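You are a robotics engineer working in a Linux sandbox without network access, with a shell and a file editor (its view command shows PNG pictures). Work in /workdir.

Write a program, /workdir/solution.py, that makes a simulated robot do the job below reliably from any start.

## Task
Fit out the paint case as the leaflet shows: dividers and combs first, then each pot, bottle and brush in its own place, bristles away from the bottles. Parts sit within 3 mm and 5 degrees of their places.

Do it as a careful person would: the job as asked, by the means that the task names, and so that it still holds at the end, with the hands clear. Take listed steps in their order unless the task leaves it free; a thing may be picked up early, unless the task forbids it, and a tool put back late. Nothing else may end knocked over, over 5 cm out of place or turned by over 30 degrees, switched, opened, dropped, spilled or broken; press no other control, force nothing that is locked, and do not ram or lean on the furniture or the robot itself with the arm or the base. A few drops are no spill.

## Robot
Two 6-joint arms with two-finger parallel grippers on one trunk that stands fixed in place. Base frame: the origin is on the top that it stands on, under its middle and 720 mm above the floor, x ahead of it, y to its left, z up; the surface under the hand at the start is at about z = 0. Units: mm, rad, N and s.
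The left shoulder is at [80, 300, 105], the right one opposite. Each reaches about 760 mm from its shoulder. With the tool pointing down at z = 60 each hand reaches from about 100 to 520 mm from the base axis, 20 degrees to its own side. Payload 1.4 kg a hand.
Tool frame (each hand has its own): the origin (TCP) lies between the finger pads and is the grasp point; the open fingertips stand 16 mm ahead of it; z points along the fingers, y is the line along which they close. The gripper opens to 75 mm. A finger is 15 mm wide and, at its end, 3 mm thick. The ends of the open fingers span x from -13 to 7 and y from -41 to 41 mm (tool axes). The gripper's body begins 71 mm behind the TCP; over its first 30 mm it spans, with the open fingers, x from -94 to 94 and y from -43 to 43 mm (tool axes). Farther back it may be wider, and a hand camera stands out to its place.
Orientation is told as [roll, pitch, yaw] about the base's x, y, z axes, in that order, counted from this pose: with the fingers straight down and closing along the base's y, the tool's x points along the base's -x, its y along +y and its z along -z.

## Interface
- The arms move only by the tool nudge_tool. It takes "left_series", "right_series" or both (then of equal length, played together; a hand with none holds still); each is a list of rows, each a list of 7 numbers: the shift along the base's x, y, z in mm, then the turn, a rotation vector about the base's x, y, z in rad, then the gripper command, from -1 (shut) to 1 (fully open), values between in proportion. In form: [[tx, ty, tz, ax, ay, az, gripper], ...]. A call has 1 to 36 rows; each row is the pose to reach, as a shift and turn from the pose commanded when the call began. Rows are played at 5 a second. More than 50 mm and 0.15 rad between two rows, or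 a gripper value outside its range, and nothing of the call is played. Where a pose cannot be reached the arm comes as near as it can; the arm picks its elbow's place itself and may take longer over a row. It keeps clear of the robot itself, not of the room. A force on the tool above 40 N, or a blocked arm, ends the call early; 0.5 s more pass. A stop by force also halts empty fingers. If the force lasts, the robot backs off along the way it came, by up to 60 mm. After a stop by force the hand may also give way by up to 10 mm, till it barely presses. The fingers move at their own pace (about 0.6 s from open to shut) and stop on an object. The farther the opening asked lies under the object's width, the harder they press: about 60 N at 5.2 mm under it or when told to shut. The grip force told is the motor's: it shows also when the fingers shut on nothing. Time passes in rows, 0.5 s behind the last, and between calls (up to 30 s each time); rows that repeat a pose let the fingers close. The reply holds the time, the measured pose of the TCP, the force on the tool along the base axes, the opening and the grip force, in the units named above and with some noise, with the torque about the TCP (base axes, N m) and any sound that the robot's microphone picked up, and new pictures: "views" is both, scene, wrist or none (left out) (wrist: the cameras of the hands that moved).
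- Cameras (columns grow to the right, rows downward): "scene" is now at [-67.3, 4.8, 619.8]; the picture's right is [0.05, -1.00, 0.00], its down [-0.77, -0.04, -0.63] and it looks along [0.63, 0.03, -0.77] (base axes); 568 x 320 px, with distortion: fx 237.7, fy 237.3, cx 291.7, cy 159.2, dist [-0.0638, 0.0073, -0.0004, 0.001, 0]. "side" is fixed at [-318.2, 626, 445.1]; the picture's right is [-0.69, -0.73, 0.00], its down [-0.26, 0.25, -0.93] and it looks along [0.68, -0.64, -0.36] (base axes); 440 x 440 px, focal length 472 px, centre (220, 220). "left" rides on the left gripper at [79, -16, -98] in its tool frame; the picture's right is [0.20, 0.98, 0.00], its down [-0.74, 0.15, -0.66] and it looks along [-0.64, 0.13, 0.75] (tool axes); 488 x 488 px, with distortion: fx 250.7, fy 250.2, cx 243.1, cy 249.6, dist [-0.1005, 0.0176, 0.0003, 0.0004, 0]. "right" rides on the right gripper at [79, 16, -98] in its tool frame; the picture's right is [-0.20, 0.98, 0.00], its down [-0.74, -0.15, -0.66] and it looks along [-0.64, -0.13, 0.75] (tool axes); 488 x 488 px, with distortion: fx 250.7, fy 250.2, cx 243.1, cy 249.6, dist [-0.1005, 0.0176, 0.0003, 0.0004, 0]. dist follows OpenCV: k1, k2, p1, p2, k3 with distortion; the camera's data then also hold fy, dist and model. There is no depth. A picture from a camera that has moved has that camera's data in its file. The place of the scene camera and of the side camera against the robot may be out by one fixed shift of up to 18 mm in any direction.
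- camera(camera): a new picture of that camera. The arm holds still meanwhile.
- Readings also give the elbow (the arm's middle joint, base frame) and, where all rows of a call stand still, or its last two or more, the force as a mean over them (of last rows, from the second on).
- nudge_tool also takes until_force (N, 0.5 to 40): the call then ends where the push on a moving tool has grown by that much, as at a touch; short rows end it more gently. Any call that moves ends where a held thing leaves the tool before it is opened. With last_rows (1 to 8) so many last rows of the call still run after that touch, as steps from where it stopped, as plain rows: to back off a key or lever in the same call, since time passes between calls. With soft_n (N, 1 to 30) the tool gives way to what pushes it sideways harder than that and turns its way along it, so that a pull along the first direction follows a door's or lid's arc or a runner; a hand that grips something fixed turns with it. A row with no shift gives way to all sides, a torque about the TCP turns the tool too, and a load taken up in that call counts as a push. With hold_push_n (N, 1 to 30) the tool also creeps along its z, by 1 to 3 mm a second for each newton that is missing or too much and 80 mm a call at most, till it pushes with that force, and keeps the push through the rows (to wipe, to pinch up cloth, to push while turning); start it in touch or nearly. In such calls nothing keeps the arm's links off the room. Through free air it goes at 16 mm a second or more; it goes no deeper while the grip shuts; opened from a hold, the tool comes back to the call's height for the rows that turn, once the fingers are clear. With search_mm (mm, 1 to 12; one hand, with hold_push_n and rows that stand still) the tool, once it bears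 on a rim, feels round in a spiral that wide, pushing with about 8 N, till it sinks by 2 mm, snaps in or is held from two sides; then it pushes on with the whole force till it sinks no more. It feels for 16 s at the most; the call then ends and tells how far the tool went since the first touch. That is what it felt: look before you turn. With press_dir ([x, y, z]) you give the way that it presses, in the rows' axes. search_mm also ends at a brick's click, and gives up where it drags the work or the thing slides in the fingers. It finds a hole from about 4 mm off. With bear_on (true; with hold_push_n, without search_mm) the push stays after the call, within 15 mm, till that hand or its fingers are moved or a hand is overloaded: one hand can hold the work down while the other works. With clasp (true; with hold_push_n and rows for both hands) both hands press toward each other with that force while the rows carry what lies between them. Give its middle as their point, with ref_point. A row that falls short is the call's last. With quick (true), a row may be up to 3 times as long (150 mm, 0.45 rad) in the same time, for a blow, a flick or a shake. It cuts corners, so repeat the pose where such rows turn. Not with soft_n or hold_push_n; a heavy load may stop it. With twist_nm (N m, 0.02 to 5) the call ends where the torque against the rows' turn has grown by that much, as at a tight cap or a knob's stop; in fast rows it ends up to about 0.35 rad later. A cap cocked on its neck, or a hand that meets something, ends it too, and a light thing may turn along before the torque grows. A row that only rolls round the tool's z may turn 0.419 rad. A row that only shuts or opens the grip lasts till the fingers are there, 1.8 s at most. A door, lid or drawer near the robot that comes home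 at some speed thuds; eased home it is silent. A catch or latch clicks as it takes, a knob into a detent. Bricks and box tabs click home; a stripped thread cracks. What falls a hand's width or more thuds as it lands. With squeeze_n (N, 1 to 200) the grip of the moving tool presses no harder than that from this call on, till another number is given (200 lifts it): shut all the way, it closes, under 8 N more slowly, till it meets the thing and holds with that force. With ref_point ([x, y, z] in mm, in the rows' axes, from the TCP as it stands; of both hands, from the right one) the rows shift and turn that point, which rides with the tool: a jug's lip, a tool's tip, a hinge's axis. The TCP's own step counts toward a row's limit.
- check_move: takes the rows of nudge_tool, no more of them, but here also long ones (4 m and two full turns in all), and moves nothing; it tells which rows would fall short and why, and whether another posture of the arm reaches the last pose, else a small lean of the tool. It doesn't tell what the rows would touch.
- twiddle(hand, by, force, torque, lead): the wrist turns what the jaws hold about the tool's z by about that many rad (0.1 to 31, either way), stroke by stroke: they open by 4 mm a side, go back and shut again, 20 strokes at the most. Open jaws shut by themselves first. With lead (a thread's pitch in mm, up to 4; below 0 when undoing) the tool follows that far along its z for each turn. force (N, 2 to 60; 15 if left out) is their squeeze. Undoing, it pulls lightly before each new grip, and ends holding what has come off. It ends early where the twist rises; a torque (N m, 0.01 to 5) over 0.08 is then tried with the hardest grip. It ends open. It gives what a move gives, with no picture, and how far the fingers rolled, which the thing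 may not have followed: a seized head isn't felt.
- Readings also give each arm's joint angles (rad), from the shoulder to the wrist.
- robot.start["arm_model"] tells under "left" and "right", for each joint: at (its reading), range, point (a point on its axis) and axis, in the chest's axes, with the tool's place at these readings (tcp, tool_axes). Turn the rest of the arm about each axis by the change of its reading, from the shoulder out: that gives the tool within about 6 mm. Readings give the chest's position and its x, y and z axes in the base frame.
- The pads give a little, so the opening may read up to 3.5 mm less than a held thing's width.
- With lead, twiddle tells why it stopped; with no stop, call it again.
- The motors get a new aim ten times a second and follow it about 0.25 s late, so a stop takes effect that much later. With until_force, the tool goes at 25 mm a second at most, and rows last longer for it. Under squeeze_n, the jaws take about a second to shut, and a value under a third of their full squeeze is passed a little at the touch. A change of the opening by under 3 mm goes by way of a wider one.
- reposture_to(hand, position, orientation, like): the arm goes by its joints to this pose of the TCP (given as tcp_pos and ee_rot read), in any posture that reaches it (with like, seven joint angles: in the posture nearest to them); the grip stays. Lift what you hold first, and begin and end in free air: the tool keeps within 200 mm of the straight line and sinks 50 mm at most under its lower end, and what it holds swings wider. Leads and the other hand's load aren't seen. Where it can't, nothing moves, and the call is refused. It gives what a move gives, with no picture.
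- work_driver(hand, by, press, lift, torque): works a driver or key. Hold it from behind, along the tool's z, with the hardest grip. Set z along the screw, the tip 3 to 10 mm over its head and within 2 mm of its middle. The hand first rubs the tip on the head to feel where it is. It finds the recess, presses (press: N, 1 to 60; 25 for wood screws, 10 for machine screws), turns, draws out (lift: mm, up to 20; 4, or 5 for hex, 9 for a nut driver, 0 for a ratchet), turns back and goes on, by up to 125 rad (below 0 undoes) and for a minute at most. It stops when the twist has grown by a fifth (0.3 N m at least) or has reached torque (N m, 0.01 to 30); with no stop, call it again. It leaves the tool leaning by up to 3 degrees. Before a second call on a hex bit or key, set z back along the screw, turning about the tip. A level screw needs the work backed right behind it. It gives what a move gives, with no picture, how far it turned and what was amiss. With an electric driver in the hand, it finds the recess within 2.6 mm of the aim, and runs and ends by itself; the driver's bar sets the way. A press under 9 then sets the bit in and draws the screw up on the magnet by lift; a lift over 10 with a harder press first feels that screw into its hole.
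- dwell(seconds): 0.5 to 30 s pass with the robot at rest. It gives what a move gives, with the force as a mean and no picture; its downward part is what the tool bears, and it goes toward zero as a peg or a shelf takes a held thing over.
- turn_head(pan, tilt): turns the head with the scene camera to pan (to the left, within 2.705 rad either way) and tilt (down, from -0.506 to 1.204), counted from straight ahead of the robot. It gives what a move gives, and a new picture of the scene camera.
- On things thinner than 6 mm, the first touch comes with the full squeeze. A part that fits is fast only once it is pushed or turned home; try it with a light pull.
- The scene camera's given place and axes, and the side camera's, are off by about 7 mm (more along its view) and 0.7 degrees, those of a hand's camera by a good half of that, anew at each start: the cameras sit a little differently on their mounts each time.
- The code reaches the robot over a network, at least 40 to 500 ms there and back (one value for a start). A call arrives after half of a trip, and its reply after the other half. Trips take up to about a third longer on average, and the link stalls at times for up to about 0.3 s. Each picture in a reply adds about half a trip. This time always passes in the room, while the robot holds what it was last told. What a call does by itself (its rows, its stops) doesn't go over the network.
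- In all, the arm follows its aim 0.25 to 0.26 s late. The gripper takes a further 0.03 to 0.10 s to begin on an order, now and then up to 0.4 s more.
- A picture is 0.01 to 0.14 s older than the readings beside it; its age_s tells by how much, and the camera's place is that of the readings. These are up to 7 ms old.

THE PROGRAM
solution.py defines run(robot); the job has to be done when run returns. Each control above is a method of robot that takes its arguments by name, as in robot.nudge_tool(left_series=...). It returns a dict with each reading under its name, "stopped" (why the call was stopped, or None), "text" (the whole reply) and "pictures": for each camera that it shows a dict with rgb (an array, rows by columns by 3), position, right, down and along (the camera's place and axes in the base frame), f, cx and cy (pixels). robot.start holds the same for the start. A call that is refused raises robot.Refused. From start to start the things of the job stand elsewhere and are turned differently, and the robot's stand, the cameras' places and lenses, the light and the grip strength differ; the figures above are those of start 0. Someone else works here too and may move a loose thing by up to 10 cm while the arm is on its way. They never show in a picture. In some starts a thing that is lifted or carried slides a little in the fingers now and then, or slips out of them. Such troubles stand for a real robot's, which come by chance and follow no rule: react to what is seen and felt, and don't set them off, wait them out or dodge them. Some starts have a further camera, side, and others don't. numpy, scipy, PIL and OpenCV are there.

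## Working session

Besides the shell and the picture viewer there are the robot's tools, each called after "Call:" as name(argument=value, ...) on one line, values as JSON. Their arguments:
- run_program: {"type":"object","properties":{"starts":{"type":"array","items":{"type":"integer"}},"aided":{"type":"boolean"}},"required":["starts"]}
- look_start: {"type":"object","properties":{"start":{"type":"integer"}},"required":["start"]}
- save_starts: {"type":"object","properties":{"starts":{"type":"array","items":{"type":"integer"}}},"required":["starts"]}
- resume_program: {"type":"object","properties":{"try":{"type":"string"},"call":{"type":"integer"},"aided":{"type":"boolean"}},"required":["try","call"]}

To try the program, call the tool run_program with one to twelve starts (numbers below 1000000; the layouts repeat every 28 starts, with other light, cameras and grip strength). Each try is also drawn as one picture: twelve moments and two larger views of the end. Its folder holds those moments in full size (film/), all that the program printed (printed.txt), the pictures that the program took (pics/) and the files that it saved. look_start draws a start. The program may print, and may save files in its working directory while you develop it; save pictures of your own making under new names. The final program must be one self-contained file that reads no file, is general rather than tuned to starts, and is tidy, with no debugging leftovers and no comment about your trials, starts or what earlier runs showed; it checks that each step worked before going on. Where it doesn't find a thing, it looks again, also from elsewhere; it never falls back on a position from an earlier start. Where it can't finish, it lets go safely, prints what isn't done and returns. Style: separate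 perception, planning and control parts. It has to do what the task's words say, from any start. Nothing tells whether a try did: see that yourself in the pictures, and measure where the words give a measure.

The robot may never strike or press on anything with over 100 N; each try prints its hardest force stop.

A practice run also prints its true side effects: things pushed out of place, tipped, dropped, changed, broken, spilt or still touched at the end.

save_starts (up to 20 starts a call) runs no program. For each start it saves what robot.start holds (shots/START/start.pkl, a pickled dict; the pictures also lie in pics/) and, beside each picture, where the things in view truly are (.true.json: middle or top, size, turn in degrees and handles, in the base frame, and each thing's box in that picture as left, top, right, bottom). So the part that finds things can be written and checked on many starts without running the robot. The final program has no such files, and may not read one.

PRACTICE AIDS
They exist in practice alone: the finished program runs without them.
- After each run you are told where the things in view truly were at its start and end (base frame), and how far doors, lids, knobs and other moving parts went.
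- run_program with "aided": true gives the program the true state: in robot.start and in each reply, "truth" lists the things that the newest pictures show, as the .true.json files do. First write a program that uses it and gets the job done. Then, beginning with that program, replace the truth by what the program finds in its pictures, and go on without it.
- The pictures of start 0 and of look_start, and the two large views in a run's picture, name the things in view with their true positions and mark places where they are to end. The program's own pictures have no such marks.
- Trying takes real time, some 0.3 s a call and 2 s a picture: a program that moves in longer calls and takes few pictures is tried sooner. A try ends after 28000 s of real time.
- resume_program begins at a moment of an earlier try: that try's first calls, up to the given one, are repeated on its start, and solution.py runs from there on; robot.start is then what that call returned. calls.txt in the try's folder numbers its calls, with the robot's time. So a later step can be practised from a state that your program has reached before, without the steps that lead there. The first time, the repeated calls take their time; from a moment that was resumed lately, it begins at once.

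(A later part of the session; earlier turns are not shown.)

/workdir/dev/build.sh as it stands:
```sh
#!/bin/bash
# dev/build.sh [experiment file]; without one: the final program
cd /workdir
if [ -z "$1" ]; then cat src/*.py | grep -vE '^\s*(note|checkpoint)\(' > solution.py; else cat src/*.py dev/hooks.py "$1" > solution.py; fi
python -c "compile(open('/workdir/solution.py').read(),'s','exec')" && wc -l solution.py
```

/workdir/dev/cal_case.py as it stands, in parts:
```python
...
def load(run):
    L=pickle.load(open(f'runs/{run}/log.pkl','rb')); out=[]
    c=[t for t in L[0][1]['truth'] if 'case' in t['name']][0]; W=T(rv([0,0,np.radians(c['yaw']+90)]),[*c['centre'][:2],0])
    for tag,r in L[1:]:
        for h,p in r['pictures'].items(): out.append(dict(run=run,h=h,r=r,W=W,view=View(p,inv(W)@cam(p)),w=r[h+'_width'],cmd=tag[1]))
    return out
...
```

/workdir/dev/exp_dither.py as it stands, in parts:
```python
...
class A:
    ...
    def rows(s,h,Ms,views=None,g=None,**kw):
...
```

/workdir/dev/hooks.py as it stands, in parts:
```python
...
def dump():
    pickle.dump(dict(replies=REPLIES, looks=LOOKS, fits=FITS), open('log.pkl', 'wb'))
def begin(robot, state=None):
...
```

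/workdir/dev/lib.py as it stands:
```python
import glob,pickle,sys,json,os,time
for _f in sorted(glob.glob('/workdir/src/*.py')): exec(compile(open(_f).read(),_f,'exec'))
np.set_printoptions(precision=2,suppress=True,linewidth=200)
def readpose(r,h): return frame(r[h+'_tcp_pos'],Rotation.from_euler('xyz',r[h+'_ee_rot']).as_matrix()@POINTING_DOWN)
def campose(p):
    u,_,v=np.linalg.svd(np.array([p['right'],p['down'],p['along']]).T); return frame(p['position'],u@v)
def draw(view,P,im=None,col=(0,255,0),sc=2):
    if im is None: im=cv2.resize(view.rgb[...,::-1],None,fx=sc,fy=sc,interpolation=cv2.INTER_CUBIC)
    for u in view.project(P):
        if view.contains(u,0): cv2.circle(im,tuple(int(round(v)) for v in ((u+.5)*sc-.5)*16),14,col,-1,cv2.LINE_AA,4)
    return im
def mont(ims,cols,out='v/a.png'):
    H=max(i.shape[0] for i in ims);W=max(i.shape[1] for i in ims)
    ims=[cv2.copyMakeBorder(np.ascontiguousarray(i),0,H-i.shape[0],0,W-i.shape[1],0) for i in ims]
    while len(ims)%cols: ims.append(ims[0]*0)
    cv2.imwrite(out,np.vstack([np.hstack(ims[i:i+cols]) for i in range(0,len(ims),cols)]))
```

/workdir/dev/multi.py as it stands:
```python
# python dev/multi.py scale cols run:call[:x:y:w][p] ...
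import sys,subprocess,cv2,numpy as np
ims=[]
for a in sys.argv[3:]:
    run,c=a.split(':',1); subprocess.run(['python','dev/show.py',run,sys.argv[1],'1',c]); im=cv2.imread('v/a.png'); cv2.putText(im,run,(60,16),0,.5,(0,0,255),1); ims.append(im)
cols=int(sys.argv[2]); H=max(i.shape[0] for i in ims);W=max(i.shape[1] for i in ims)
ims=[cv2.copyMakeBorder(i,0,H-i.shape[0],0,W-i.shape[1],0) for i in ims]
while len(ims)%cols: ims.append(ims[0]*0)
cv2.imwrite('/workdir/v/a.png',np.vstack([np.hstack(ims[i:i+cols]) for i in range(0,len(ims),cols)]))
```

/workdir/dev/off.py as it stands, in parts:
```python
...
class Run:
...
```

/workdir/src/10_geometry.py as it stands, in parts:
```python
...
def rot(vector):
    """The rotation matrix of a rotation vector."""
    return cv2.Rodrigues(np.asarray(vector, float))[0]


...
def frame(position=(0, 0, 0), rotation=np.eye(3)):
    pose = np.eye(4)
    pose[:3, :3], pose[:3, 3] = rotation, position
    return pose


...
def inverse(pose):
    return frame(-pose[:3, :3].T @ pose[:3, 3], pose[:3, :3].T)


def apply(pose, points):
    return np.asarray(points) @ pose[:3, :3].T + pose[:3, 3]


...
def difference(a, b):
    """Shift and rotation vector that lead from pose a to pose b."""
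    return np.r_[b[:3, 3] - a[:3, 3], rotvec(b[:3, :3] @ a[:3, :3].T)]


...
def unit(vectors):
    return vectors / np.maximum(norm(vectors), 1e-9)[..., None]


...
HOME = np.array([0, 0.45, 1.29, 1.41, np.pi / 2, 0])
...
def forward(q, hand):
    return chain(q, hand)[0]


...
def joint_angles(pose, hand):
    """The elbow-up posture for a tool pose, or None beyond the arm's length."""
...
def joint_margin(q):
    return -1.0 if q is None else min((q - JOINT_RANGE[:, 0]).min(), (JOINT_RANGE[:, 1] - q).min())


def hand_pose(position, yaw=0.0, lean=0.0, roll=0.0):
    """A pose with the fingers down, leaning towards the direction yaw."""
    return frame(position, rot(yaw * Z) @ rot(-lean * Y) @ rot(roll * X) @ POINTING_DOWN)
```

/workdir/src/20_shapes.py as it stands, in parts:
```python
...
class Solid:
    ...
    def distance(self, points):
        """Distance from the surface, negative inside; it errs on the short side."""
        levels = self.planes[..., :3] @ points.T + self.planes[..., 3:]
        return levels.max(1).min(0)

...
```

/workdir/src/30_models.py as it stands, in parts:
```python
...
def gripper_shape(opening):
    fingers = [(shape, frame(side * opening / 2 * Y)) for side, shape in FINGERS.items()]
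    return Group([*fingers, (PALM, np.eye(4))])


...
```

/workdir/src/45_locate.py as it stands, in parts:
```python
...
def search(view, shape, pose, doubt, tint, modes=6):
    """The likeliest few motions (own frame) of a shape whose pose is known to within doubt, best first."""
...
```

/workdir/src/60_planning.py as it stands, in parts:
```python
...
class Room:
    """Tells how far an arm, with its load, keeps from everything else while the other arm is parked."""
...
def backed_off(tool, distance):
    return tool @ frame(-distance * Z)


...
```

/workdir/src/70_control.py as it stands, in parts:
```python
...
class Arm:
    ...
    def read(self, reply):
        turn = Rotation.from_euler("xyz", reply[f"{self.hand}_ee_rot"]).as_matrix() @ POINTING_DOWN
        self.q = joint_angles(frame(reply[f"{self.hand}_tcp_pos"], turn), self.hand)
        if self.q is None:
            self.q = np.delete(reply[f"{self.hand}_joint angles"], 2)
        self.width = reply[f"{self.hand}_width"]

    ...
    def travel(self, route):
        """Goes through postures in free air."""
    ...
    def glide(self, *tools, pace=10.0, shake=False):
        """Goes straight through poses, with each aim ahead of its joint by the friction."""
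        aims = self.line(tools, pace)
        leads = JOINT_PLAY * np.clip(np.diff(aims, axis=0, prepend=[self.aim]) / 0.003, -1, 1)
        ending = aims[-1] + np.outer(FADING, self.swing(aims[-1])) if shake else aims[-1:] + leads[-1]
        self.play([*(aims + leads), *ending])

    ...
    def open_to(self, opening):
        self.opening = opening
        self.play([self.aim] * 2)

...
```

```bash
cd /workdir && export OMP_NUM_THREADS=1 OPENBLAS_NUM_THREADS=1; cat > /tmp/a.py <<'E'
exec(open('dev/off.py').read())
import re
for run in sorted(glob.glob('/workdir/runs/0[23]*')):
  if not os.path.exists(run+'/log.pkl') or 'not admitted' not in open(run+'/log.txt').read(): continue
  r=Run(run.split('/')[-1]); print(run)
  for c in r.K:
    n,k=r.K[c]
    if n=='check_move' and c-1 in r.looks:
        t=r.R[c]['text']; h,st=r.looks[c-1]
        aim=st['arms'][h][0]['aim']; here=forward(aim,h); rows=np.array(k[h+'_series'])
        P=[frame(here[:3,3]+w[:3],rot(w[3:6])@here[:3,:3]) for w in rows]
        m=re.search(r'row (\d+): (.*?); short by (\S+)',t)
        if not m:
            T=P[-3]
            if T[0,3]<130: print(c,h,'OK  ',T[:3,3].round(),'z',T[:3,2],'x',T[:3,0])
            continue
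        i=int(m[1])-1; T=P[i].copy(); d=unit(P[i][:3,3]-P[i-1][:3,3]) if i else Z; T[:3,3]-=d*float(m[3])
        print(c,h,m[2][-10:],T[:3,3].round(),'z',T[:3,2],'x',T[:3,0],'tip',apply(T,(0,0,16)).round(),'op',round(rows[0,6],2))
E
python /tmp/a.py
```

```text
/workdir/runs/027_start18
238 left OK   [121. 171.  30.] z [ 0.03 -0.05 -1.  ] x [-0.84 -0.54 -0.  ]
421 left bot's body [  95. -184.   73.] z [-0.18 -0.57 -0.8 ] x [ 0.17  0.78 -0.6 ] tip [  92. -193.   60.] op 0.33
425 left OK   [  98. -181.   75.] z [-0.38 -0.62 -0.69] x [ 0.4   0.56 -0.73]
911 left OK   [103.  16.  63.] z [-0.42 -0.17 -0.89] x [ 0.87  0.22 -0.45]
/workdir/runs/027_start23
484 right bot's body [ 155. -283.   69.] z [-0.16  0.13 -0.98] x [-0.7   0.68  0.2 ] tip [ 153. -281.   53.] op 0.33
488 right bot's body [ 155. -283.   71.] z [-0.16  0.12 -0.98] x [-0.7   0.68  0.2 ] tip [ 153. -281.   56.] op 0.33
492 right bot's body [ 155. -282.   69.] z [-0.16  0.12 -0.98] x [-0.71  0.68  0.2 ] tip [ 152. -281.   54.] op 0.33
1011 right OK   [ 69. -83.  55.] z [-0.39  0.38 -0.84] x [ 0.59 -0.59 -0.54]
/workdir/runs/027_start24
260 left OK   [ 28. 111.  29.] z [-0.16 -0.11 -0.98] x [-0.92 -0.34  0.19]
345 left bot's body [  50. -158.   75.] z [-0.17 -0.08 -0.98] x [-0.96 -0.23  0.18] tip [  47. -159.   59.] op 0.33
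351 left bot's body [  53. -160.   76.] z [-0.53 -0.17 -0.83] x [ 0.81  0.18 -0.55] tip [  45. -163.   62.] op 0.33
355 left bot's body [  48. -163.   71.] z [-0.32 -0.62 -0.72] x [ 0.39  0.61 -0.69] tip [  43. -173.   60.] op 0.33
359 left bot's body [  52. -162.   75.] z [-0.47 -0.31 -0.83] x [ 0.73  0.38 -0.56] tip [  45. -167.   62.] op 0.33
365 left bot's body [  51. -158.   74.] z [-0.31 -0.22 -0.92] x [-0.81 -0.44  0.38] tip [  46. -161.   59.] op 0.33
371 left bot's body [  48. -167.   67.] z [-0.11 -0.41 -0.9 ] x [ 0.21  0.88 -0.43] tip [  46. -173.   53.] op 0.33
375 left bot's body [  52. -162.   73.] z [-0.46 -0.51 -0.73] x [ 0.54  0.49 -0.69] tip [  45. -170.   61.] op 0.33
379 left bot's body [  47. -166.   68.] z [-0.14 -0.55 -0.83] x [ 0.19  0.8  -0.56] tip [  45. -175.   55.] op 0.33
383 left bot's body [  59. -159.   74.] z [-0.74 -0.23 -0.64] x [ 0.63  0.13 -0.77] tip [  47. -163.   64.] op 0.33
387 left bot's body [  50. -161.   76.] z [-0.36 -0.25 -0.9 ] x [ 0.79  0.43 -0.44] tip [  44. -165.   62.] op 0.33
391 left bot's body [  56. -159.   73.] z [-0.65 -0.42 -0.63] x [ 0.57  0.28 -0.77] tip [  45. -166.   63.] op 0.33
395 left bot's body [  51. -160.   73.] z [-0.53 -0.58 -0.62] x [ 0.46  0.41 -0.79] tip [  43. -169.   63.] op 0.33
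401 left bot's body [  51. -158.   75.] z [-0.35 -0.13 -0.93] x [-0.9  -0.22  0.37] tip [  46. -160.   60.] op 0.33
407 left bot's body [  49. -162.   74.] z [-0.37 -0.43 -0.82] x [ 0.6   0.56 -0.57] tip [  43. -169.   61.] op 0.33
415 left bot's body [  48. -159.   75.] z [-0.15 -0.12 -0.98] x [-0.86 -0.48  0.19] tip [  45. -161.   59.] op 0.33
556 left OK   [88. 14. 53.] z [-0.51 -0.18 -0.84] x [ 0.81  0.21 -0.54]
693 left bot's body [  51. -159.   76.] z [-0.36 -0.13 -0.92] x [-0.9  -0.21  0.38] tip [  45. -161.   61.] op 0.33
697 left bot's body [  49. -159.   74.] z [-0.32 -0.23 -0.92] x [-0.81 -0.44  0.39] tip [  44. -162.   59.] op 0.33
703 left bot's body [  49. -163.   72.] z [-0.33 -0.62 -0.71] x [ 0.38  0.6  -0.7 ] tip [  44. -173.   60.] op 0.33
707 left bot's body [  54. -164.   75.] z [-0.54 -0.18 -0.82] x [ 0.81  0.18 -0.56] tip [  45. -166.   62.] op 0.33
711 left bot's body [  50. -162.   75.] z [-0.48 -0.32 -0.82] x [ 0.73  0.38 -0.57] tip [  43. -167.   62.] op 0.33
715 left bot's body [  53. -160.   74.] z [-0.54 -0.58 -0.61] x [ 0.46  0.4  -0.79] tip [  44. -169.   64.] op 0.33
719 left bot's body [  46. -166.   69.] z [-0.13 -0.58 -0.8 ] x [ 0.23  0.77 -0.59] tip [  44. -175.   56.] op 0.33
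/workdir/runs/031_start32
271 left OK   [107.  29.  27.] z [-0.    0.01 -1.  ] x [-0.45  0.89  0.01]
377 left bot's body [  51. -163.   78.] z [-0.38 -0.1  -0.92] x [-0.87 -0.29  0.39] tip [  45. -165.   64.] op 0.33
381 left bot's body [  50. -160.   76.] z [-0.34 -0.19 -0.92] x [-0.77 -0.5   0.39] tip [  44. -163.   61.] op 0.33
387 left bot's body [  51. -160.   76.] z [-0.54 -0.15 -0.83] x [ 0.79  0.26 -0.56] tip [  42. -162.   63.] op 0.33
398 right bot's body [  51. -168.   75.] z [ 0.01 -0.   -1.  ] x [-0.67 -0.74 -0.  ] tip [  51. -168.   59.] op 0.33
408 left bot's body [  43. -162.   70.] z [-0.34 -0.59 -0.74] x [ 0.33  0.66 -0.68] tip [  38. -171.   58.] op 0.33
417 right bot's body [  50. -172.   78.] z [-0.19 -0.01 -0.98] x [-0.98 -0.04  0.19] tip [  47. -172.   62.] op 0.33
421 right bot's body [  49. -168.   77.] z [ 0.01 -0.   -1.  ] x [-1.   -0.04 -0.01] tip [  49. -168.   61.] op 0.33
428 left bot's body [  47. -165.   77.] z [-0.19 -0.05 -0.98] x [-0.93 -0.3   0.2 ] tip [  43. -166.   61.] op 0.33
436 right bot's body [  53. -166.   76.] z [-0.13 -0.14 -0.98] x [-0.66 -0.72  0.2 ] tip [  51. -169.   60.] op 0.33
446 left bot's body [  41. -165.   69.] z [-0.15 -0.55 -0.82] x [ 0.17  0.81 -0.57] tip [  39. -174.   56.] op 0.33
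457 right bot's body [  55. -168.   79.] z [-0.26  0.14 -0.96] x [ 0.85 -0.44 -0.29] tip [  51. -166.   63.] op 0.33
468 left bot's body [  53. -157.   73.] z [-0.67 -0.39 -0.62] x [ 0.52  0.35 -0.78] tip [  42. -163.   63.] op 0.33
478 right bot's body [  49. -169.   77.] z [ 0.14  0.07 -0.99] x [-0.83 -0.54 -0.15] tip [  51. -168.   61.] op 0.33
486 left bot's body [  52. -159.   76.] z [-0.34 -0.19 -0.92] x [-0.77 -0.5   0.39] tip [  46. -162.   61.] op 0.33
495 right bot's body [  58. -166.   78.] z [-0.42  0.11 -0.9 ] x [ 0.88 -0.19 -0.44] tip [  51. -164.   64.] op 0.33
501 right bot's body [  57. -166.   78.] z [-0.37 -0.1  -0.92] x [-0.88 -0.28  0.39] tip [  51. -168.   64.] op 0.33
512 left bot's body [  47. -159.   71.] z [-0.55 -0.55 -0.63] x [ 0.41  0.48 -0.78] tip [  38. -168.   61.] op 0.33
516 left bot's body [  43. -162.   71.] z [-0.39 -0.67 -0.63] x [ 0.27  0.57 -0.78] tip [  36. -173.   61.] op 0.33
537 left bot's body [  56. -158.   77.] z [-0.65 -0.17 -0.74] x [ 0.7   0.24 -0.68] tip [  45. -161.   65.] op 0.33
548 right bot's body [  52. -164.   77.] z [-0.13  0.07 -0.99] x [ 0.88 -0.46 -0.14] tip [  50. -162.   61.] op 0.33
552 right bot's body [  54. -161.   77.] z [-0.15 -0.   -0.99] x [ 0.99  0.04 -0.15] tip [  52. -161.   61.] op 0.33
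567 left bot's body [  41. -166.   68.] z [-0.18 -0.66 -0.73] x [ 0.14  0.72 -0.68] tip [  38. -176.   57.] op 0.33
582 right bot's body [  49. -167.   77.] z [ 0.16 -0.   -0.99] x [-0.99 -0.04 -0.16] tip [  52. -167.   62.] op 0.33
590 left OK   [  44. -171.   63.] z [ 0.27 -0.49 -0.83] x [-0.45  0.69 -0.56]
618 left OK   [ 108. -134.   61.] z [-0.07 -0.29 -0.95] x [ 0.2   0.93 -0.3 ]
690 right OK   [ 18. 155.  61.] z [-0.31  0.32 -0.9 ] x [ 0.67 -0.6  -0.44]
713 left OK   [107. 510.  30.] z [-0.02  0.01 -1.  ] x [-0.28 -0.96 -0.  ]
750 left OK   [ 70. 520.  29.] z [-0.02 -0.01 -1.  ] x [-0.27 -0.96  0.01]
/workdir/runs/031_start37
506 left bot's body [112. 416.  74.] z [ 0.09 -0.15 -0.99] x [ 0.46 -0.87  0.17] tip [114. 413.  59.] op 0.33
510 left bot's body [115. 415.  64.] z [-0.05  0.18 -0.98] x [ 0.22 -0.96 -0.18] tip [115. 418.  48.] op 0.33
515 left OK   [119. 416.  59.] z [ 0.    0.03 -1.  ] x [-1.    0.03 -0.  ]
614 left OK   [ 98. 631.  31.] z [-0.02  0.03 -1.  ] x [ 0.15 -0.99 -0.04]
```

```bash
cd /workdir && cat > dev/e4.py <<'E'
import re
def run(robot):
    job = begin(robot); out=[]
    def probe(arm, x, y, yaw, lean, opening):
        here = forward(arm.aim, arm.hand)
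        tools = [hand_pose((x, y, z), yaw, lean) for z in np.arange(150, 14, -4)]
        tools = [hand_pose((x+100, y, 200), yaw, lean)] + tools
        if joint_margin(joint_angles(tools[-1], arm.hand)) < 0.01: return
        rows = [[*difference(here, T).tolist(), 2*opening/75-1] for T in tools]
        try: t = robot.check_move(**{arm.hand+'_series': rows})['text']
        except robot.Refused as e: t = 'refused '+str(e)
        out.append((arm.hand, x, y, yaw, lean, opening, t))
    L, R = job.arms
    for opening in (50, 0):
      for x in range(0, 141, 20):
        for y in range(-110, -215, -15):
            az = np.arctan2(y-300, x-60)
            probe(L, x, y, -np.pi/2, 0.6, opening)
            probe(R, x, y, 0, 0, opening)
            if opening: probe(R, x, y, np.pi/2, 0, opening)
    pickle.dump(out, open('probe.pkl','wb')); print(len(out))
E
dev/build.sh dev/e4.py
```

```text
2329 solution.py
```

Call:
run_program(starts=[32], aided=true)

```text
start 32: the program ran to its end; ended at 30 s after 280 calls; force stops 0; side effects: none; picture: runs/032_start32/film.png
truly, at the start (base frame, mm): wooden paint case middle [324.0, 229.0, 22.0], turned -86.0 degrees; long divider middle [153.0, 149.0, 20.0], turned -90.0 degrees; short divider middle [368.0, 599.0, 20.0], turned -79.0 degrees; short divider middle [375.0, 564.0, 20.0], turned -79.0 degrees; short divider middle [381.0, 529.0, 20.0], turned -79.0 degrees; short divider middle [388.0, 493.0, 20.0], turned -79.0 degrees; short divider middle [395.0, 458.0, 20.0], turned -79.0 degrees; brush comb middle [183.0, 308.0, 15.0], turned 3.0 degrees; brush comb middle [108.0, 30.0, 15.0], turned 24.0 degrees; red paint pot middle [259.0, -59.0, 28.0], turned -151.0 degrees;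 orange paint pot middle [336.0, -65.0, 28.0], turned -106.0 degrees; yellow paint pot middle [348.0, 18.0, 28.0], turned -165.0 degrees; green paint pot middle [419.0, -179.0, 28.0], turned -118.0 degrees; blue paint pot middle [42.0, -164.0, 28.0], turned 115.0 degrees; purple paint pot middle [109.0, -130.0, 28.0], turned -35.0 degrees; oil bottle middle [12.0, 147.0, 37.0], turned 37.0 degrees
truly, at the end (base frame, mm): wooden paint case middle [324.0, 229.0, 22.0], turned -86.0 degrees; long divider middle [153.0, 149.0, 20.0], turned -90.0 degrees; short divider middle [368.0, 599.0, 20.0], turned -79.0 degrees; short divider middle [375.0, 564.0, 20.0], turned -79.0 degrees; short divider middle [381.0, 529.0, 20.0], turned -79.0 degrees; short divider middle [388.0, 493.0, 20.0], turned -79.0 degrees; short divider middle [395.0, 458.0, 20.0], turned -79.0 degrees; brush comb middle [183.0, 308.0, 15.0], turned 3.0 degrees; brush comb middle [108.0, 30.0, 15.0], turned 24.0 degrees; red paint pot middle [259.0, -59.0, 28.0], turned -151.0 degrees; orange paint pot middle [336.0, -65.0, 28.0], turned -106.0 degrees; yellow paint pot middle [348.0, 18.0, 28.0], turned -165.0 degrees; green paint pot middle [419.0, -179.0, 28.0], turned -118.0 degrees; blue paint pot middle [42.0, -164.0, 28.0], turned 115.0 degrees; purple paint pot middle [109.0, -130.0, 28.0], turned -35.0 degrees; oil bottle middle [12.0, 147.0, 37.0], turned 37.0 degrees
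280
```

```bash
cd /workdir && cat > /tmp/a.py <<'E'
import pickle,re,numpy as np,collections
out=pickle.load(open('runs/032_start32/probe.pkl','rb'))
G=collections.defaultdict(dict); zs=np.r_[200,np.arange(150,14,-4)]
for h,x,y,yaw,lean,op,t in out:
    m=re.search(r'short: row ([\d, ]+)\(row (\d+): (.*?); short by (\S+)',t)
    if not m: v='   ok' if 'every' in t else '  ???'
    else:
        rows=[int(a) for a in m[1].replace(',',' ').split()]
        v='%4d'%(zs[int(m[2])-1])+('b' if 'body' in m[3] else 'j')
    G[h,round(yaw,1),op][x,y]=v
print(out[0][-1]); print(out[50][-1]);print(out[70][-1])
for k,g in G.items():
    print(k,'   y=',list(range(-110,-215,-15)))
    for x in range(0,141,20): print('%4d'%x,*[g.get((x,y),'    -') for y in range(-110,-215,-15)])
E
python /tmp/a.py
```

```text
left hand would fall short: row 2, 3, 4, 5, 6, 7, 8, 9, 10, 11, 12, 13, 14, 15, 16, 17, 18, 19, 20, 21, 22, 23, 24, 25, 26, 27, 28, 29, 30, 31, 32, 33, 34, 35 (row 2: the arm would meet the robot's body; short by 14.0 mm and 0.0 rad; no clear posture reaches the last pose from here)
right hand would fall short: row 1, 2 (row 1: joint 4 at its end (1 is at the shoulder); short by 92.0 mm and 0.471 rad; another posture of the arm reaches the last pose)
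right hand would fall short: row 1, 2, 29, 30, 31, 32, 33, 34, 35 (row 1: joint 4 at its end (1 is at the shoulder); short by 82.0 mm and 0.0 rad; no clear posture reaches the last pose from here; it does with the tool turned by [-0.262, 0.0, 0.0] rad about the base axes)
('left', -1.6, 50)    y= [-110, -125, -140, -155, -170, -185, -200]
   0  150b  150b  150b  150b   58b   66b   70b
  20  130b  138b  142b  130b   58b   70b   70b
  40   74b   90b   90b   78b   54b   70b   70b
  60   54b   58b   54b   50b    ok    ok  200j
  80    ok    ok    ok    ok    ok   66b  200j
 100    ok    ok    ok    ok   42b  200j  200j
 120    ok    ok    ok    ok   22b  200j  200j
 140    ok    ok    ok    ok    ok  150j  200j
('right', 0, 50)    y= [-110, -125, -140, -155, -170, -185, -200]
   0  200j  200j  200j  200j  200j  200j  200j
  20  200j  200j  200j  200j  200j  200j  200j
  40  200j  200j  200j  200j  200j  200j  200j
  60  200j  200j  200j  200j  200j  200j  200j
  80  200j  200j  200j  200j  200j  200j  200j
 100  200j  200j  200j  200j  200j  200j  200j
 120  200j  200j  200j  200j  200j  200j  200j
 140  200j  200j  200j  200j  200j  200j  200j
('right', 1.6, 50)    y= [-110, -125, -140, -155, -170, -185, -200]
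   0  200j  200j  200j  200j  200j  200j  200j
  20  200j  200j  200j  200j  200j  200j  200j
  40  200j  200j  200j  200j  200j  200j  200j
  60  200j  200j  200j  200j  200j  200j  200j
  80  200j  200j  200j  200j  200j  200j  200j
 100  200j  200j  200j  200j  200j  200j  200j
 120  200j  200j  200j  200j  200j  200j  200j
 140  200j  200j  200j  200j  200j  200j  200j
('left', -1.6, 0)    y= [-110, -125, -140, -155, -170, -185, -200]
   0  150b  150b  150b  150b   58b   66b   70b
  20  130b  138b  142b  130b   58b   70b   70b
  40   74b   90b   90b   78b   54b   70b   70b
  60   54b   58b   54b   50b    ok    ok  200j
  80    ok    ok    ok    ok    ok   66b  200j
 100    ok    ok    ok    ok   42b  200j  200j
 120    ok    ok    ok    ok   22b  200j  200j
 140    ok    ok    ok    ok    ok  150j  200j
('right', 0, 0)    y= [-110, -125, -140, -155, -170, -185, -200]
   0  200j  200j  200j  200j  200j  200j  200j
  20  200j  200j  200j  200j  200j  200j  200j
  40  200j  200j  200j  200j  200j  200j  200j
  60  200j  200j  200j  200j  200j  200j  200j
  80  200j  200j  200j  200j  200j  200j  200j
 100  200j  200j  200j  200j  200j  200j  200j
 120  200j  200j  200j  200j  200j  200j  200j
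 140  200j  200j  200j  200j  200j  200j  200j
```

```bash
cd /workdir && python dev/multi.py 1 3 031_start38:288p 031_start38:291p 031_start38:295p 031_start38:298p 031_start39:122p 031_start39:125p; grep -E "^1[12][0-9] " runs/031_start39/log.txt | cut -c1-150 | head -20
```

```text
112   locate ['stand'] e0.87 c0.91 s1.96 sh0.79 [ 1.24  0.51  1.59  0.31 -0.25  0.24] 0.4s
112   locate ['long divider'] e0.92 c0.53 s1.32 sh0.47 [-0.11  0.11  0.06  0.22  0.01 -0.02] 0.2s
114 at grip [-1.04 -0.31 -0.06 -0.29 -0.01 -0.23]
115 width 4.30 [-0.74  0.01  0.04 -0.18 -0.07  0.11]
119 !! nudge_tool stopped in row 13 (right hand): the held thing left the tool; the commanded pose is now the measured one []
119 TROUBLE long divider the right arm was stopped: stopped in row 13 (right hand): the held thing left the tool; the commanded pose is now the measur
123   locate ['case'] e0.75 c0.52 s1.23 sh0.65 [-0.28  0.68  0.77  0.05  0.01 -0.16] 0.6s
123   locate ['long divider'] e0.51 c0.06 s0.40 sh0.91 [-1.79 -1.13  3.22 -1.66  0.71 -0.86] 0.2s
123   locate ['long divider'] e0.49 c0.06 s0.43 sh0.91 [-1.87 -1.54  3.2  -2.6   0.78 -1.02] 0.3s
123   locate ['long divider'] e0.42 c0.08 s0.31 sh0.81 [ -3.32 -16.53   4.32  -0.     0.04  -0.02] 0.3s
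123   locate ['long divider'] e0.38 c0.06 s0.45 sh0.88 [-4.94 -8.66 -0.62 -0.01 -0.01  4.32] 0.3s
123   locate ['long divider'] e0.47 c0.10 s0.51 sh0.84 [18.13  3.68  0.05 -0.    0.1  -3.72] 0.3s
123   locate ['long divider'] e0.61 c0.13 s0.50 sh0.67 [  0.6   -5.24   0.25   0.04   0.02 -11.45] 0.2s
123   locate ['long divider'] e0.39 c0.05 s0.42 sh0.90 [-5.95 -2.01  2.7   0.02 -0.08  1.11] 0.3s
126   locate ['case'] e0.68 c0.59 s1.25 sh0.76 [ 0.6  -1.79 -0.4  -0.1  -0.08  0.01] 0.7s
126   locate ['long divider'] e0.30 c0.08 s0.24 sh0.92 [ 0.47 -2.51  2.79 -1.13 -1.23 -0.33] 0.2s
126   locate ['long divider'] e0.42 c0.07 s0.35 sh0.94 [ 0.22 -0.04 32.23 -4.93 -1.4   1.13] 0.3s
126   locate ['long divider'] e0.43 c0.12 s0.24 sh0.73 [  3.4  -30.03   2.5    0.03  -0.05   0.33] 0.3s
126   locate ['long divider'] e0.79 c0.65 s0.98 sh0.39 [ 6.13 11.59 -6.1   0.02 -0.01  2.69] 0.3s
126   locate ['long divider'] e0.65 c0.67 s1.01 sh0.50 [16.76  8.19 -5.15  0.01  0.08  1.56] 0.3sTraceback (most recent call last):
  File "/workdir/dev/show.py", line 10, in <module>
    c=int(a); im=cv2.imread(files[shots.index(c)]); wrist=im.shape[0]==im.shape[1]
                                  ~~~~~~~~~~~^^^
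ValueError: 122 is not in list
Traceback (most recent call last):
  File "/workdir/dev/show.py", line 10, in <module>
    c=int(a); im=cv2.imread(files[shots.index(c)]); wrist=im.shape[0]==im.shape[1]
                                  ~~~~~~~~~~~^^^
ValueError: 125 is not in list
```

View /workdir/v/a.png

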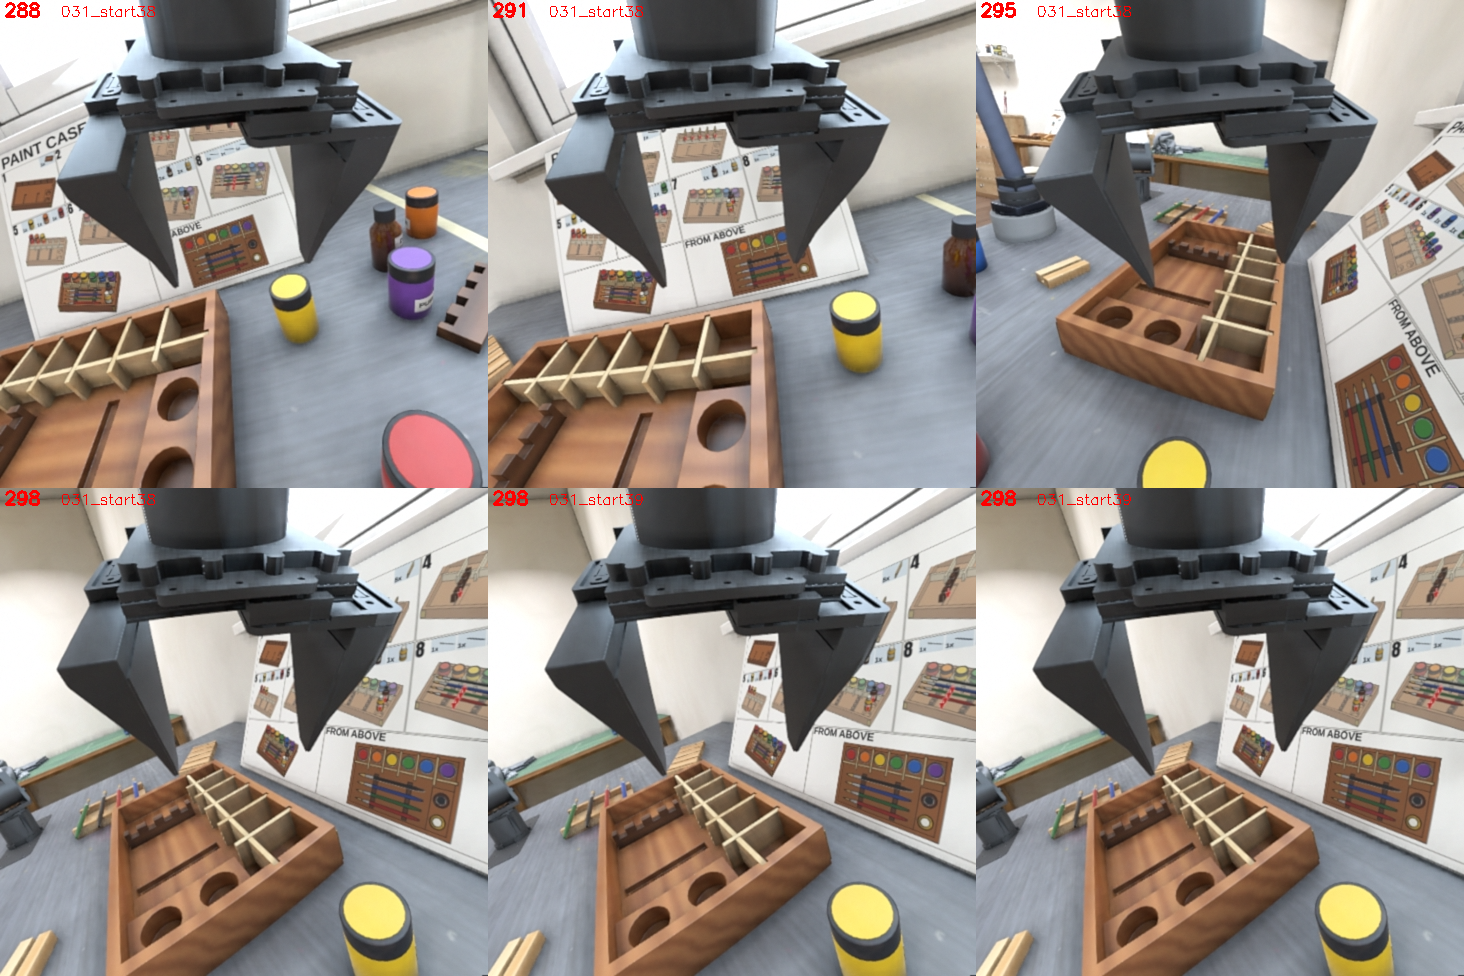

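```bash
cd /workdir && export OMP_NUM_THREADS=1 OPENBLAS_NUM_THREADS=1; cat > /tmp/a.py <<'E'
exec(open('dev/off.py').read())
for run,c,key in (('031_start38',285,'comb'),('031_start39',119,'long')):
    r=Run(run); print(run,'hand before',r.R[c-1]['right_tcp_pos'],'at stop',r.R[c]['right_tcp_pos'],len(r.K[c][1]['right_series']))
    print(np.array(r.K[c][1]['right_series'])[8:18,:3]+r.R[c-1]['right_tcp_pos'])
    for k in range(c,c+30):
        t=[t for t in r.R[k].get('truth',[]) if key in t['name']]
        if t and r.R[k]['pictures']: print(k,t); break
E
python /tmp/a.py; grep -hE "plan .*(divider|comb|brush).* True" runs/02[4-9]*/log.txt runs/03*/log.txt | cut -c1-60 | head -20; grep -hE "plan .*(pot|bottle).* True" runs/031*/log.txt | wc -l; cp -r src src_bak5
```

```text
031_start38 hand before [164.2, -409.6, 50.2] at stop [369.6, -238.8, 136.1] 20
[[ 297.65 -395.84  169.73]
 [ 316.2  -371.99  176.82]
 [ 332.96 -345.83  172.93]
 [ 347.12 -317.16  162.81]
 [ 357.86 -286.04  151.69]
 [ 364.73 -252.94  139.57]
 [ 367.37 -218.41  126.46]
 [ 365.49 -183.04  112.38]
 [ 358.92 -147.52   97.37]
 [ 347.57 -112.54   81.45]]
288 [{'name': 'brush comb', 'centre': [331.0, 14.0, 20.0], 'size': [12.0, 96.0, 30.0], 'yaw': -92.0, 'tilt': 0, 'foot_top_z': [5.0, 35.0]}, {'name': 'brush comb', 'centre': [367.0, -414.0, 6.0], 'size': [12.0, 96.0, 30.0], 'yaw': 28.0, 'tilt': 90, 'foot_top_z': [0.0, 12.0]}]
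031_start39 hand before [420.5, -236.6, 314.8] at stop [439.6, -232.6, 121.4] 13
[[ 457.88 -253.14  194.24]
 [ 449.31 -242.47  160.27]
 [ 437.49 -232.47  128.17]
 [ 426.66 -225.51  105.48]
 [ 422.7  -223.31   98.2 ]]
123 [{'name': 'long divider', 'centre': [505.0, -194.0, 13.0], 'size': [278.0, 5.0, 30.0], 'yaw': 91.0, 'tilt': 37, 'foot_top_z': [-1.0, 26.0]}]
127 plan comb 2 right 2.58 True [ 0.   0.  26.   0.   0.2  0
92 plan short divider 2 left 1.41 True [ 3.  0. 29.  0.  0. 
103 plan short divider 2 left 1.60 True [ 3.    0.   29.    
142 plan comb 2 right 3.35 True [ 0.   0.  26.   0.  -0.3  0
113 plan short divider 4 left 1.05 True [ 3.  0. 29.  0.  0.
126 plan short divider 5 left 2.16 True [ 3.    0.   29.    
364 plan black brush right 7.92 True [-10.     0.    13.    
228 plan short divider 3 left 1.45 True [ 3.  0. 29.  0.  0.
267 plan short divider 4 left 1.52 True [ 3.    0.   29.    
307 plan short divider 5 left 1.18 True [ 3.    0.   29.    
177 plan short divider 3 left 2.38 True [ 3.  0. 29.  0.  0.
215 plan short divider 4 left 1.15 True [ 3.  0. 29.  0.  0.
219 plan short divider 3 left 1.50 True [ 3.  0. 29.  0.  0.
290 plan short divider 4 left 2.03 True [ 3.  0. 29.  0.  0.
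202 plan short divider 1 left 3.45 True [ 3.   0.  29.   0. 
237 plan short divider 2 left 2.99 True [ 3.    0.   29.    
211 plan short divider 5 left 1.83 True [ 3.  0. 29.  0.  0.
15
```

```bash
cd /workdir && cat > dev/e4.py <<'E'
import re
def run(robot):
    job = begin(robot); out=[]
    L, R = job.arms
    def ask(arm, tools):
        here = forward(arm.aim, arm.hand)
        rows = [[*difference(here, T).tolist(), 2*arm.opening/75-1] for T in tools]
        try: t = robot.check_move(**{arm.hand+'_series': rows})['text']
        except robot.Refused as e: return 'refused '+str(e)
        m = re.search(r'short: row ([\d, ]+)\(', t)
        return [int(a) for a in m[1].replace(',', ' ').split()] if m else []
    zs = np.arange(110, 14, -3)
    for opening in (75, 44, 10):
        L.open_to(opening); L.open_to(opening)
        for y in (-155, -165, -175, -185):
            line = []
            for x in range(0, 121, 10):
                f = ask(L, [hand_pose((x+100, y, 200), -np.pi/2, 0.6)] + [hand_pose((x, y, z), -np.pi/2, 0.6) for z in zs])
                line.append('%4d' % np.r_[200, zs][f[0]-1] if f else '  ok')
            print(opening, y, *line)
    # part frame in the air; the right hand holds it by its edges
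    P = frame((300, 0, 200), rot(-np.pi/4*X))
    for flip in (0, np.pi):
        A = P @ frame((0, 0, 15), rot(np.pi/2*X)) @ hand_pose((0, 0, 13.7), flip, 0)
        q = joint_angles(A, 'right'); print('giver', flip, q, joint_margin(q))
        if joint_margin(q) < 0.05: continue
        R.opening = 30; R.travel([q]); R.glide(A, shake=True); L.open_to(19)
        side = np.sign((inverse(P) @ A)[0, 0])
        for dx in (60, 50, 40, 35, 30, 25, 20, 15):
            B = P @ hand_pose((side*dx, 0, 29), 0 if side > 0 else np.pi, 0)
            ds = np.arange(90, -1, -3)
            f = ask(L, [backed_off(B, d) for d in ds])
            pts = apply(inverse(R.pose) @ B, Room(job.world, L, 19).points[4:])
            gap = min(s.distance(apply(inverse(p), pts)).min() for s, p in gripper_shape(30).members)
            print('  dx', dx, 'margin %.2f' % joint_margin(joint_angles(B, 'left')), 'gap %.1f' % gap, 'fails at', [int(ds[i-1]) for i in f][:12] if not isinstance(f, str) else f)
        R.travel([HOME])
E
dev/build.sh dev/e4.py
```

```text
2344 solution.py
```

Call:
run_program(starts=[32], aided=true)

```text
start 32: the program ran to its end; ended at 34 s after 174 calls; force stops 0; side effects: none; picture: runs/033_start32/film.png
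truly, at the start (base frame, mm): wooden paint case middle [324.0, 229.0, 22.0], turned -86.0 degrees; long divider middle [153.0, 149.0, 20.0], turned -90.0 degrees; short divider middle [368.0, 599.0, 20.0], turned -79.0 degrees; short divider middle [375.0, 564.0, 20.0], turned -79.0 degrees; short divider middle [381.0, 529.0, 20.0], turned -79.0 degrees; short divider middle [388.0, 493.0, 20.0], turned -79.0 degrees; short divider middle [395.0, 458.0, 20.0], turned -79.0 degrees; brush comb middle [183.0, 308.0, 15.0], turned 3.0 degrees; brush comb middle [108.0, 30.0, 15.0], turned 24.0 degrees; red paint pot middle [259.0, -59.0, 28.0], turned -151.0 degrees; orange paint pot middle [336.0, -65.0, 28.0], turned -106.0 degrees; yellow paint pot middle [348.0, 18.0, 28.0], turned -165.0 degrees; green paint pot middle [419.0, -179.0, 28.0], turned -118.0 degrees; blue paint pot middle [42.0, -164.0, 28.0], turned 115.0 degrees; purple paint pot middle [109.0, -130.0, 28.0], turned -35.0 degrees; oil bottle middle [12.0, 147.0, 37.0], turned 37.0 degrees
truly, at the end (base frame, mm): wooden paint case middle [324.0, 229.0, 22.0], turned -86.0 degrees; long divider middle [153.0, 149.0, 20.0], turned -90.0 degrees; short divider middle [368.0, 599.0, 20.0], turned -79.0 degrees; short divider middle [375.0, 564.0, 20.0], turned -79.0 degrees; short divider middle [381.0, 529.0, 20.0], turned -79.0 degrees; short divider middle [388.0, 493.0, 20.0], turned -79.0 degrees; short divider middle [395.0, 458.0, 20.0], turned -79.0 degrees; brush comb middle [183.0, 308.0, 15.0], turned 3.0 degrees; brush comb middle [108.0, 30.0, 15.0], turned 24.0 degrees; red paint pot middle [259.0, -59.0, 28.0], turned -151.0 degrees; orange paint pot middle [336.0, -65.0,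 28.0], turned -106.0 degrees; yellow paint pot middle [348.0, 18.0, 28.0], turned -165.0 degrees; green paint pot middle [419.0, -179.0, 28.0], turned -118.0 degrees; blue paint pot middle [42.0, -164.0, 28.0], turned 115.0 degrees; purple paint pot middle [109.0, -130.0, 28.0], turned -35.0 degrees; oil bottle middle [12.0, 147.0, 37.0], turned 37.0 degrees
75 -155  110  110  110  101   74   62   50   ok   ok   ok   ok   ok   ok
75 -165  107   86   68   68   65   59   ok   ok   ok   ok   ok   ok   ok
75 -175   56   62   65   65   62   ok   ok   ok   62   62   65   62   56
75 -185   68   71   71   71   68   65   ok   65   68  200  200  200  200
44 -155  110  110  110  101   74   62   50   ok   ok   ok   ok   ok   ok
44 -165  107   86   68   68   65   59   ok   ok   ok   ok   ok   ok   ok
44 -175   56   56   62   65   65   62   44   62   65   65   62   41   ok
44 -185   41   65   71   71   71   71   68   71   71  200  200  200  200
10 -155  110  110  110  101   74   62   50   ok   ok   ok   ok   ok   ok
10 -165  107   86   68   68   65   59   ok   ok   ok   ok   ok   ok   ok
10 -175   56   56   56   56   62   65   65   65   62   47   20   ok   ok
10 -185   17   20   62   68   71   71   71   71   71  200  200  200  200
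giver 0 [0.57 0.13 1.54 0.98 0.93 0.74] 0.5589294687043118
  dx 60 margin -0.05 gap 42.9 fails at [90, 87, 84, 81, 78, 75, 72, 69, 66, 63, 60, 57]
  dx 50 margin -0.08 gap 32.9 fails at [90, 87, 84, 81, 78, 75, 72, 69, 66, 63, 60, 57]
  dx 40 margin -0.11 gap 26.3 fails at [90, 87, 84, 81, 78, 75, 72, 69, 66, 63, 60, 57]
  dx 35 margin -0.12 gap 21.7 fails at [90, 87, 84, 81, 78, 75, 72, 69, 66, 63, 60, 57]
  dx 30 margin -0.14 gap 16.7 fails at [90, 87, 84, 81, 78, 75, 72, 69, 66, 63, 60, 57]
  dx 25 margin -0.15 gap 11.7 fails at [90, 87, 84, 81, 78, 75, 72, 69, 66, 63, 60, 57]
  dx 20 margin -0.17 gap 6.7 fails at [90, 87, 84, 81, 78, 75, 72, 69, 66, 63, 60, 57]
  dx 15 margin -0.18 gap 1.7 fails at [90, 87, 84, 81, 78, 75, 72, 69, 66, 63, 60, 57]
giver 3.141592653589793 [ 0.75 -0.17  1.84  0.87  1.03 -2.22] -0.15911746555530026
```

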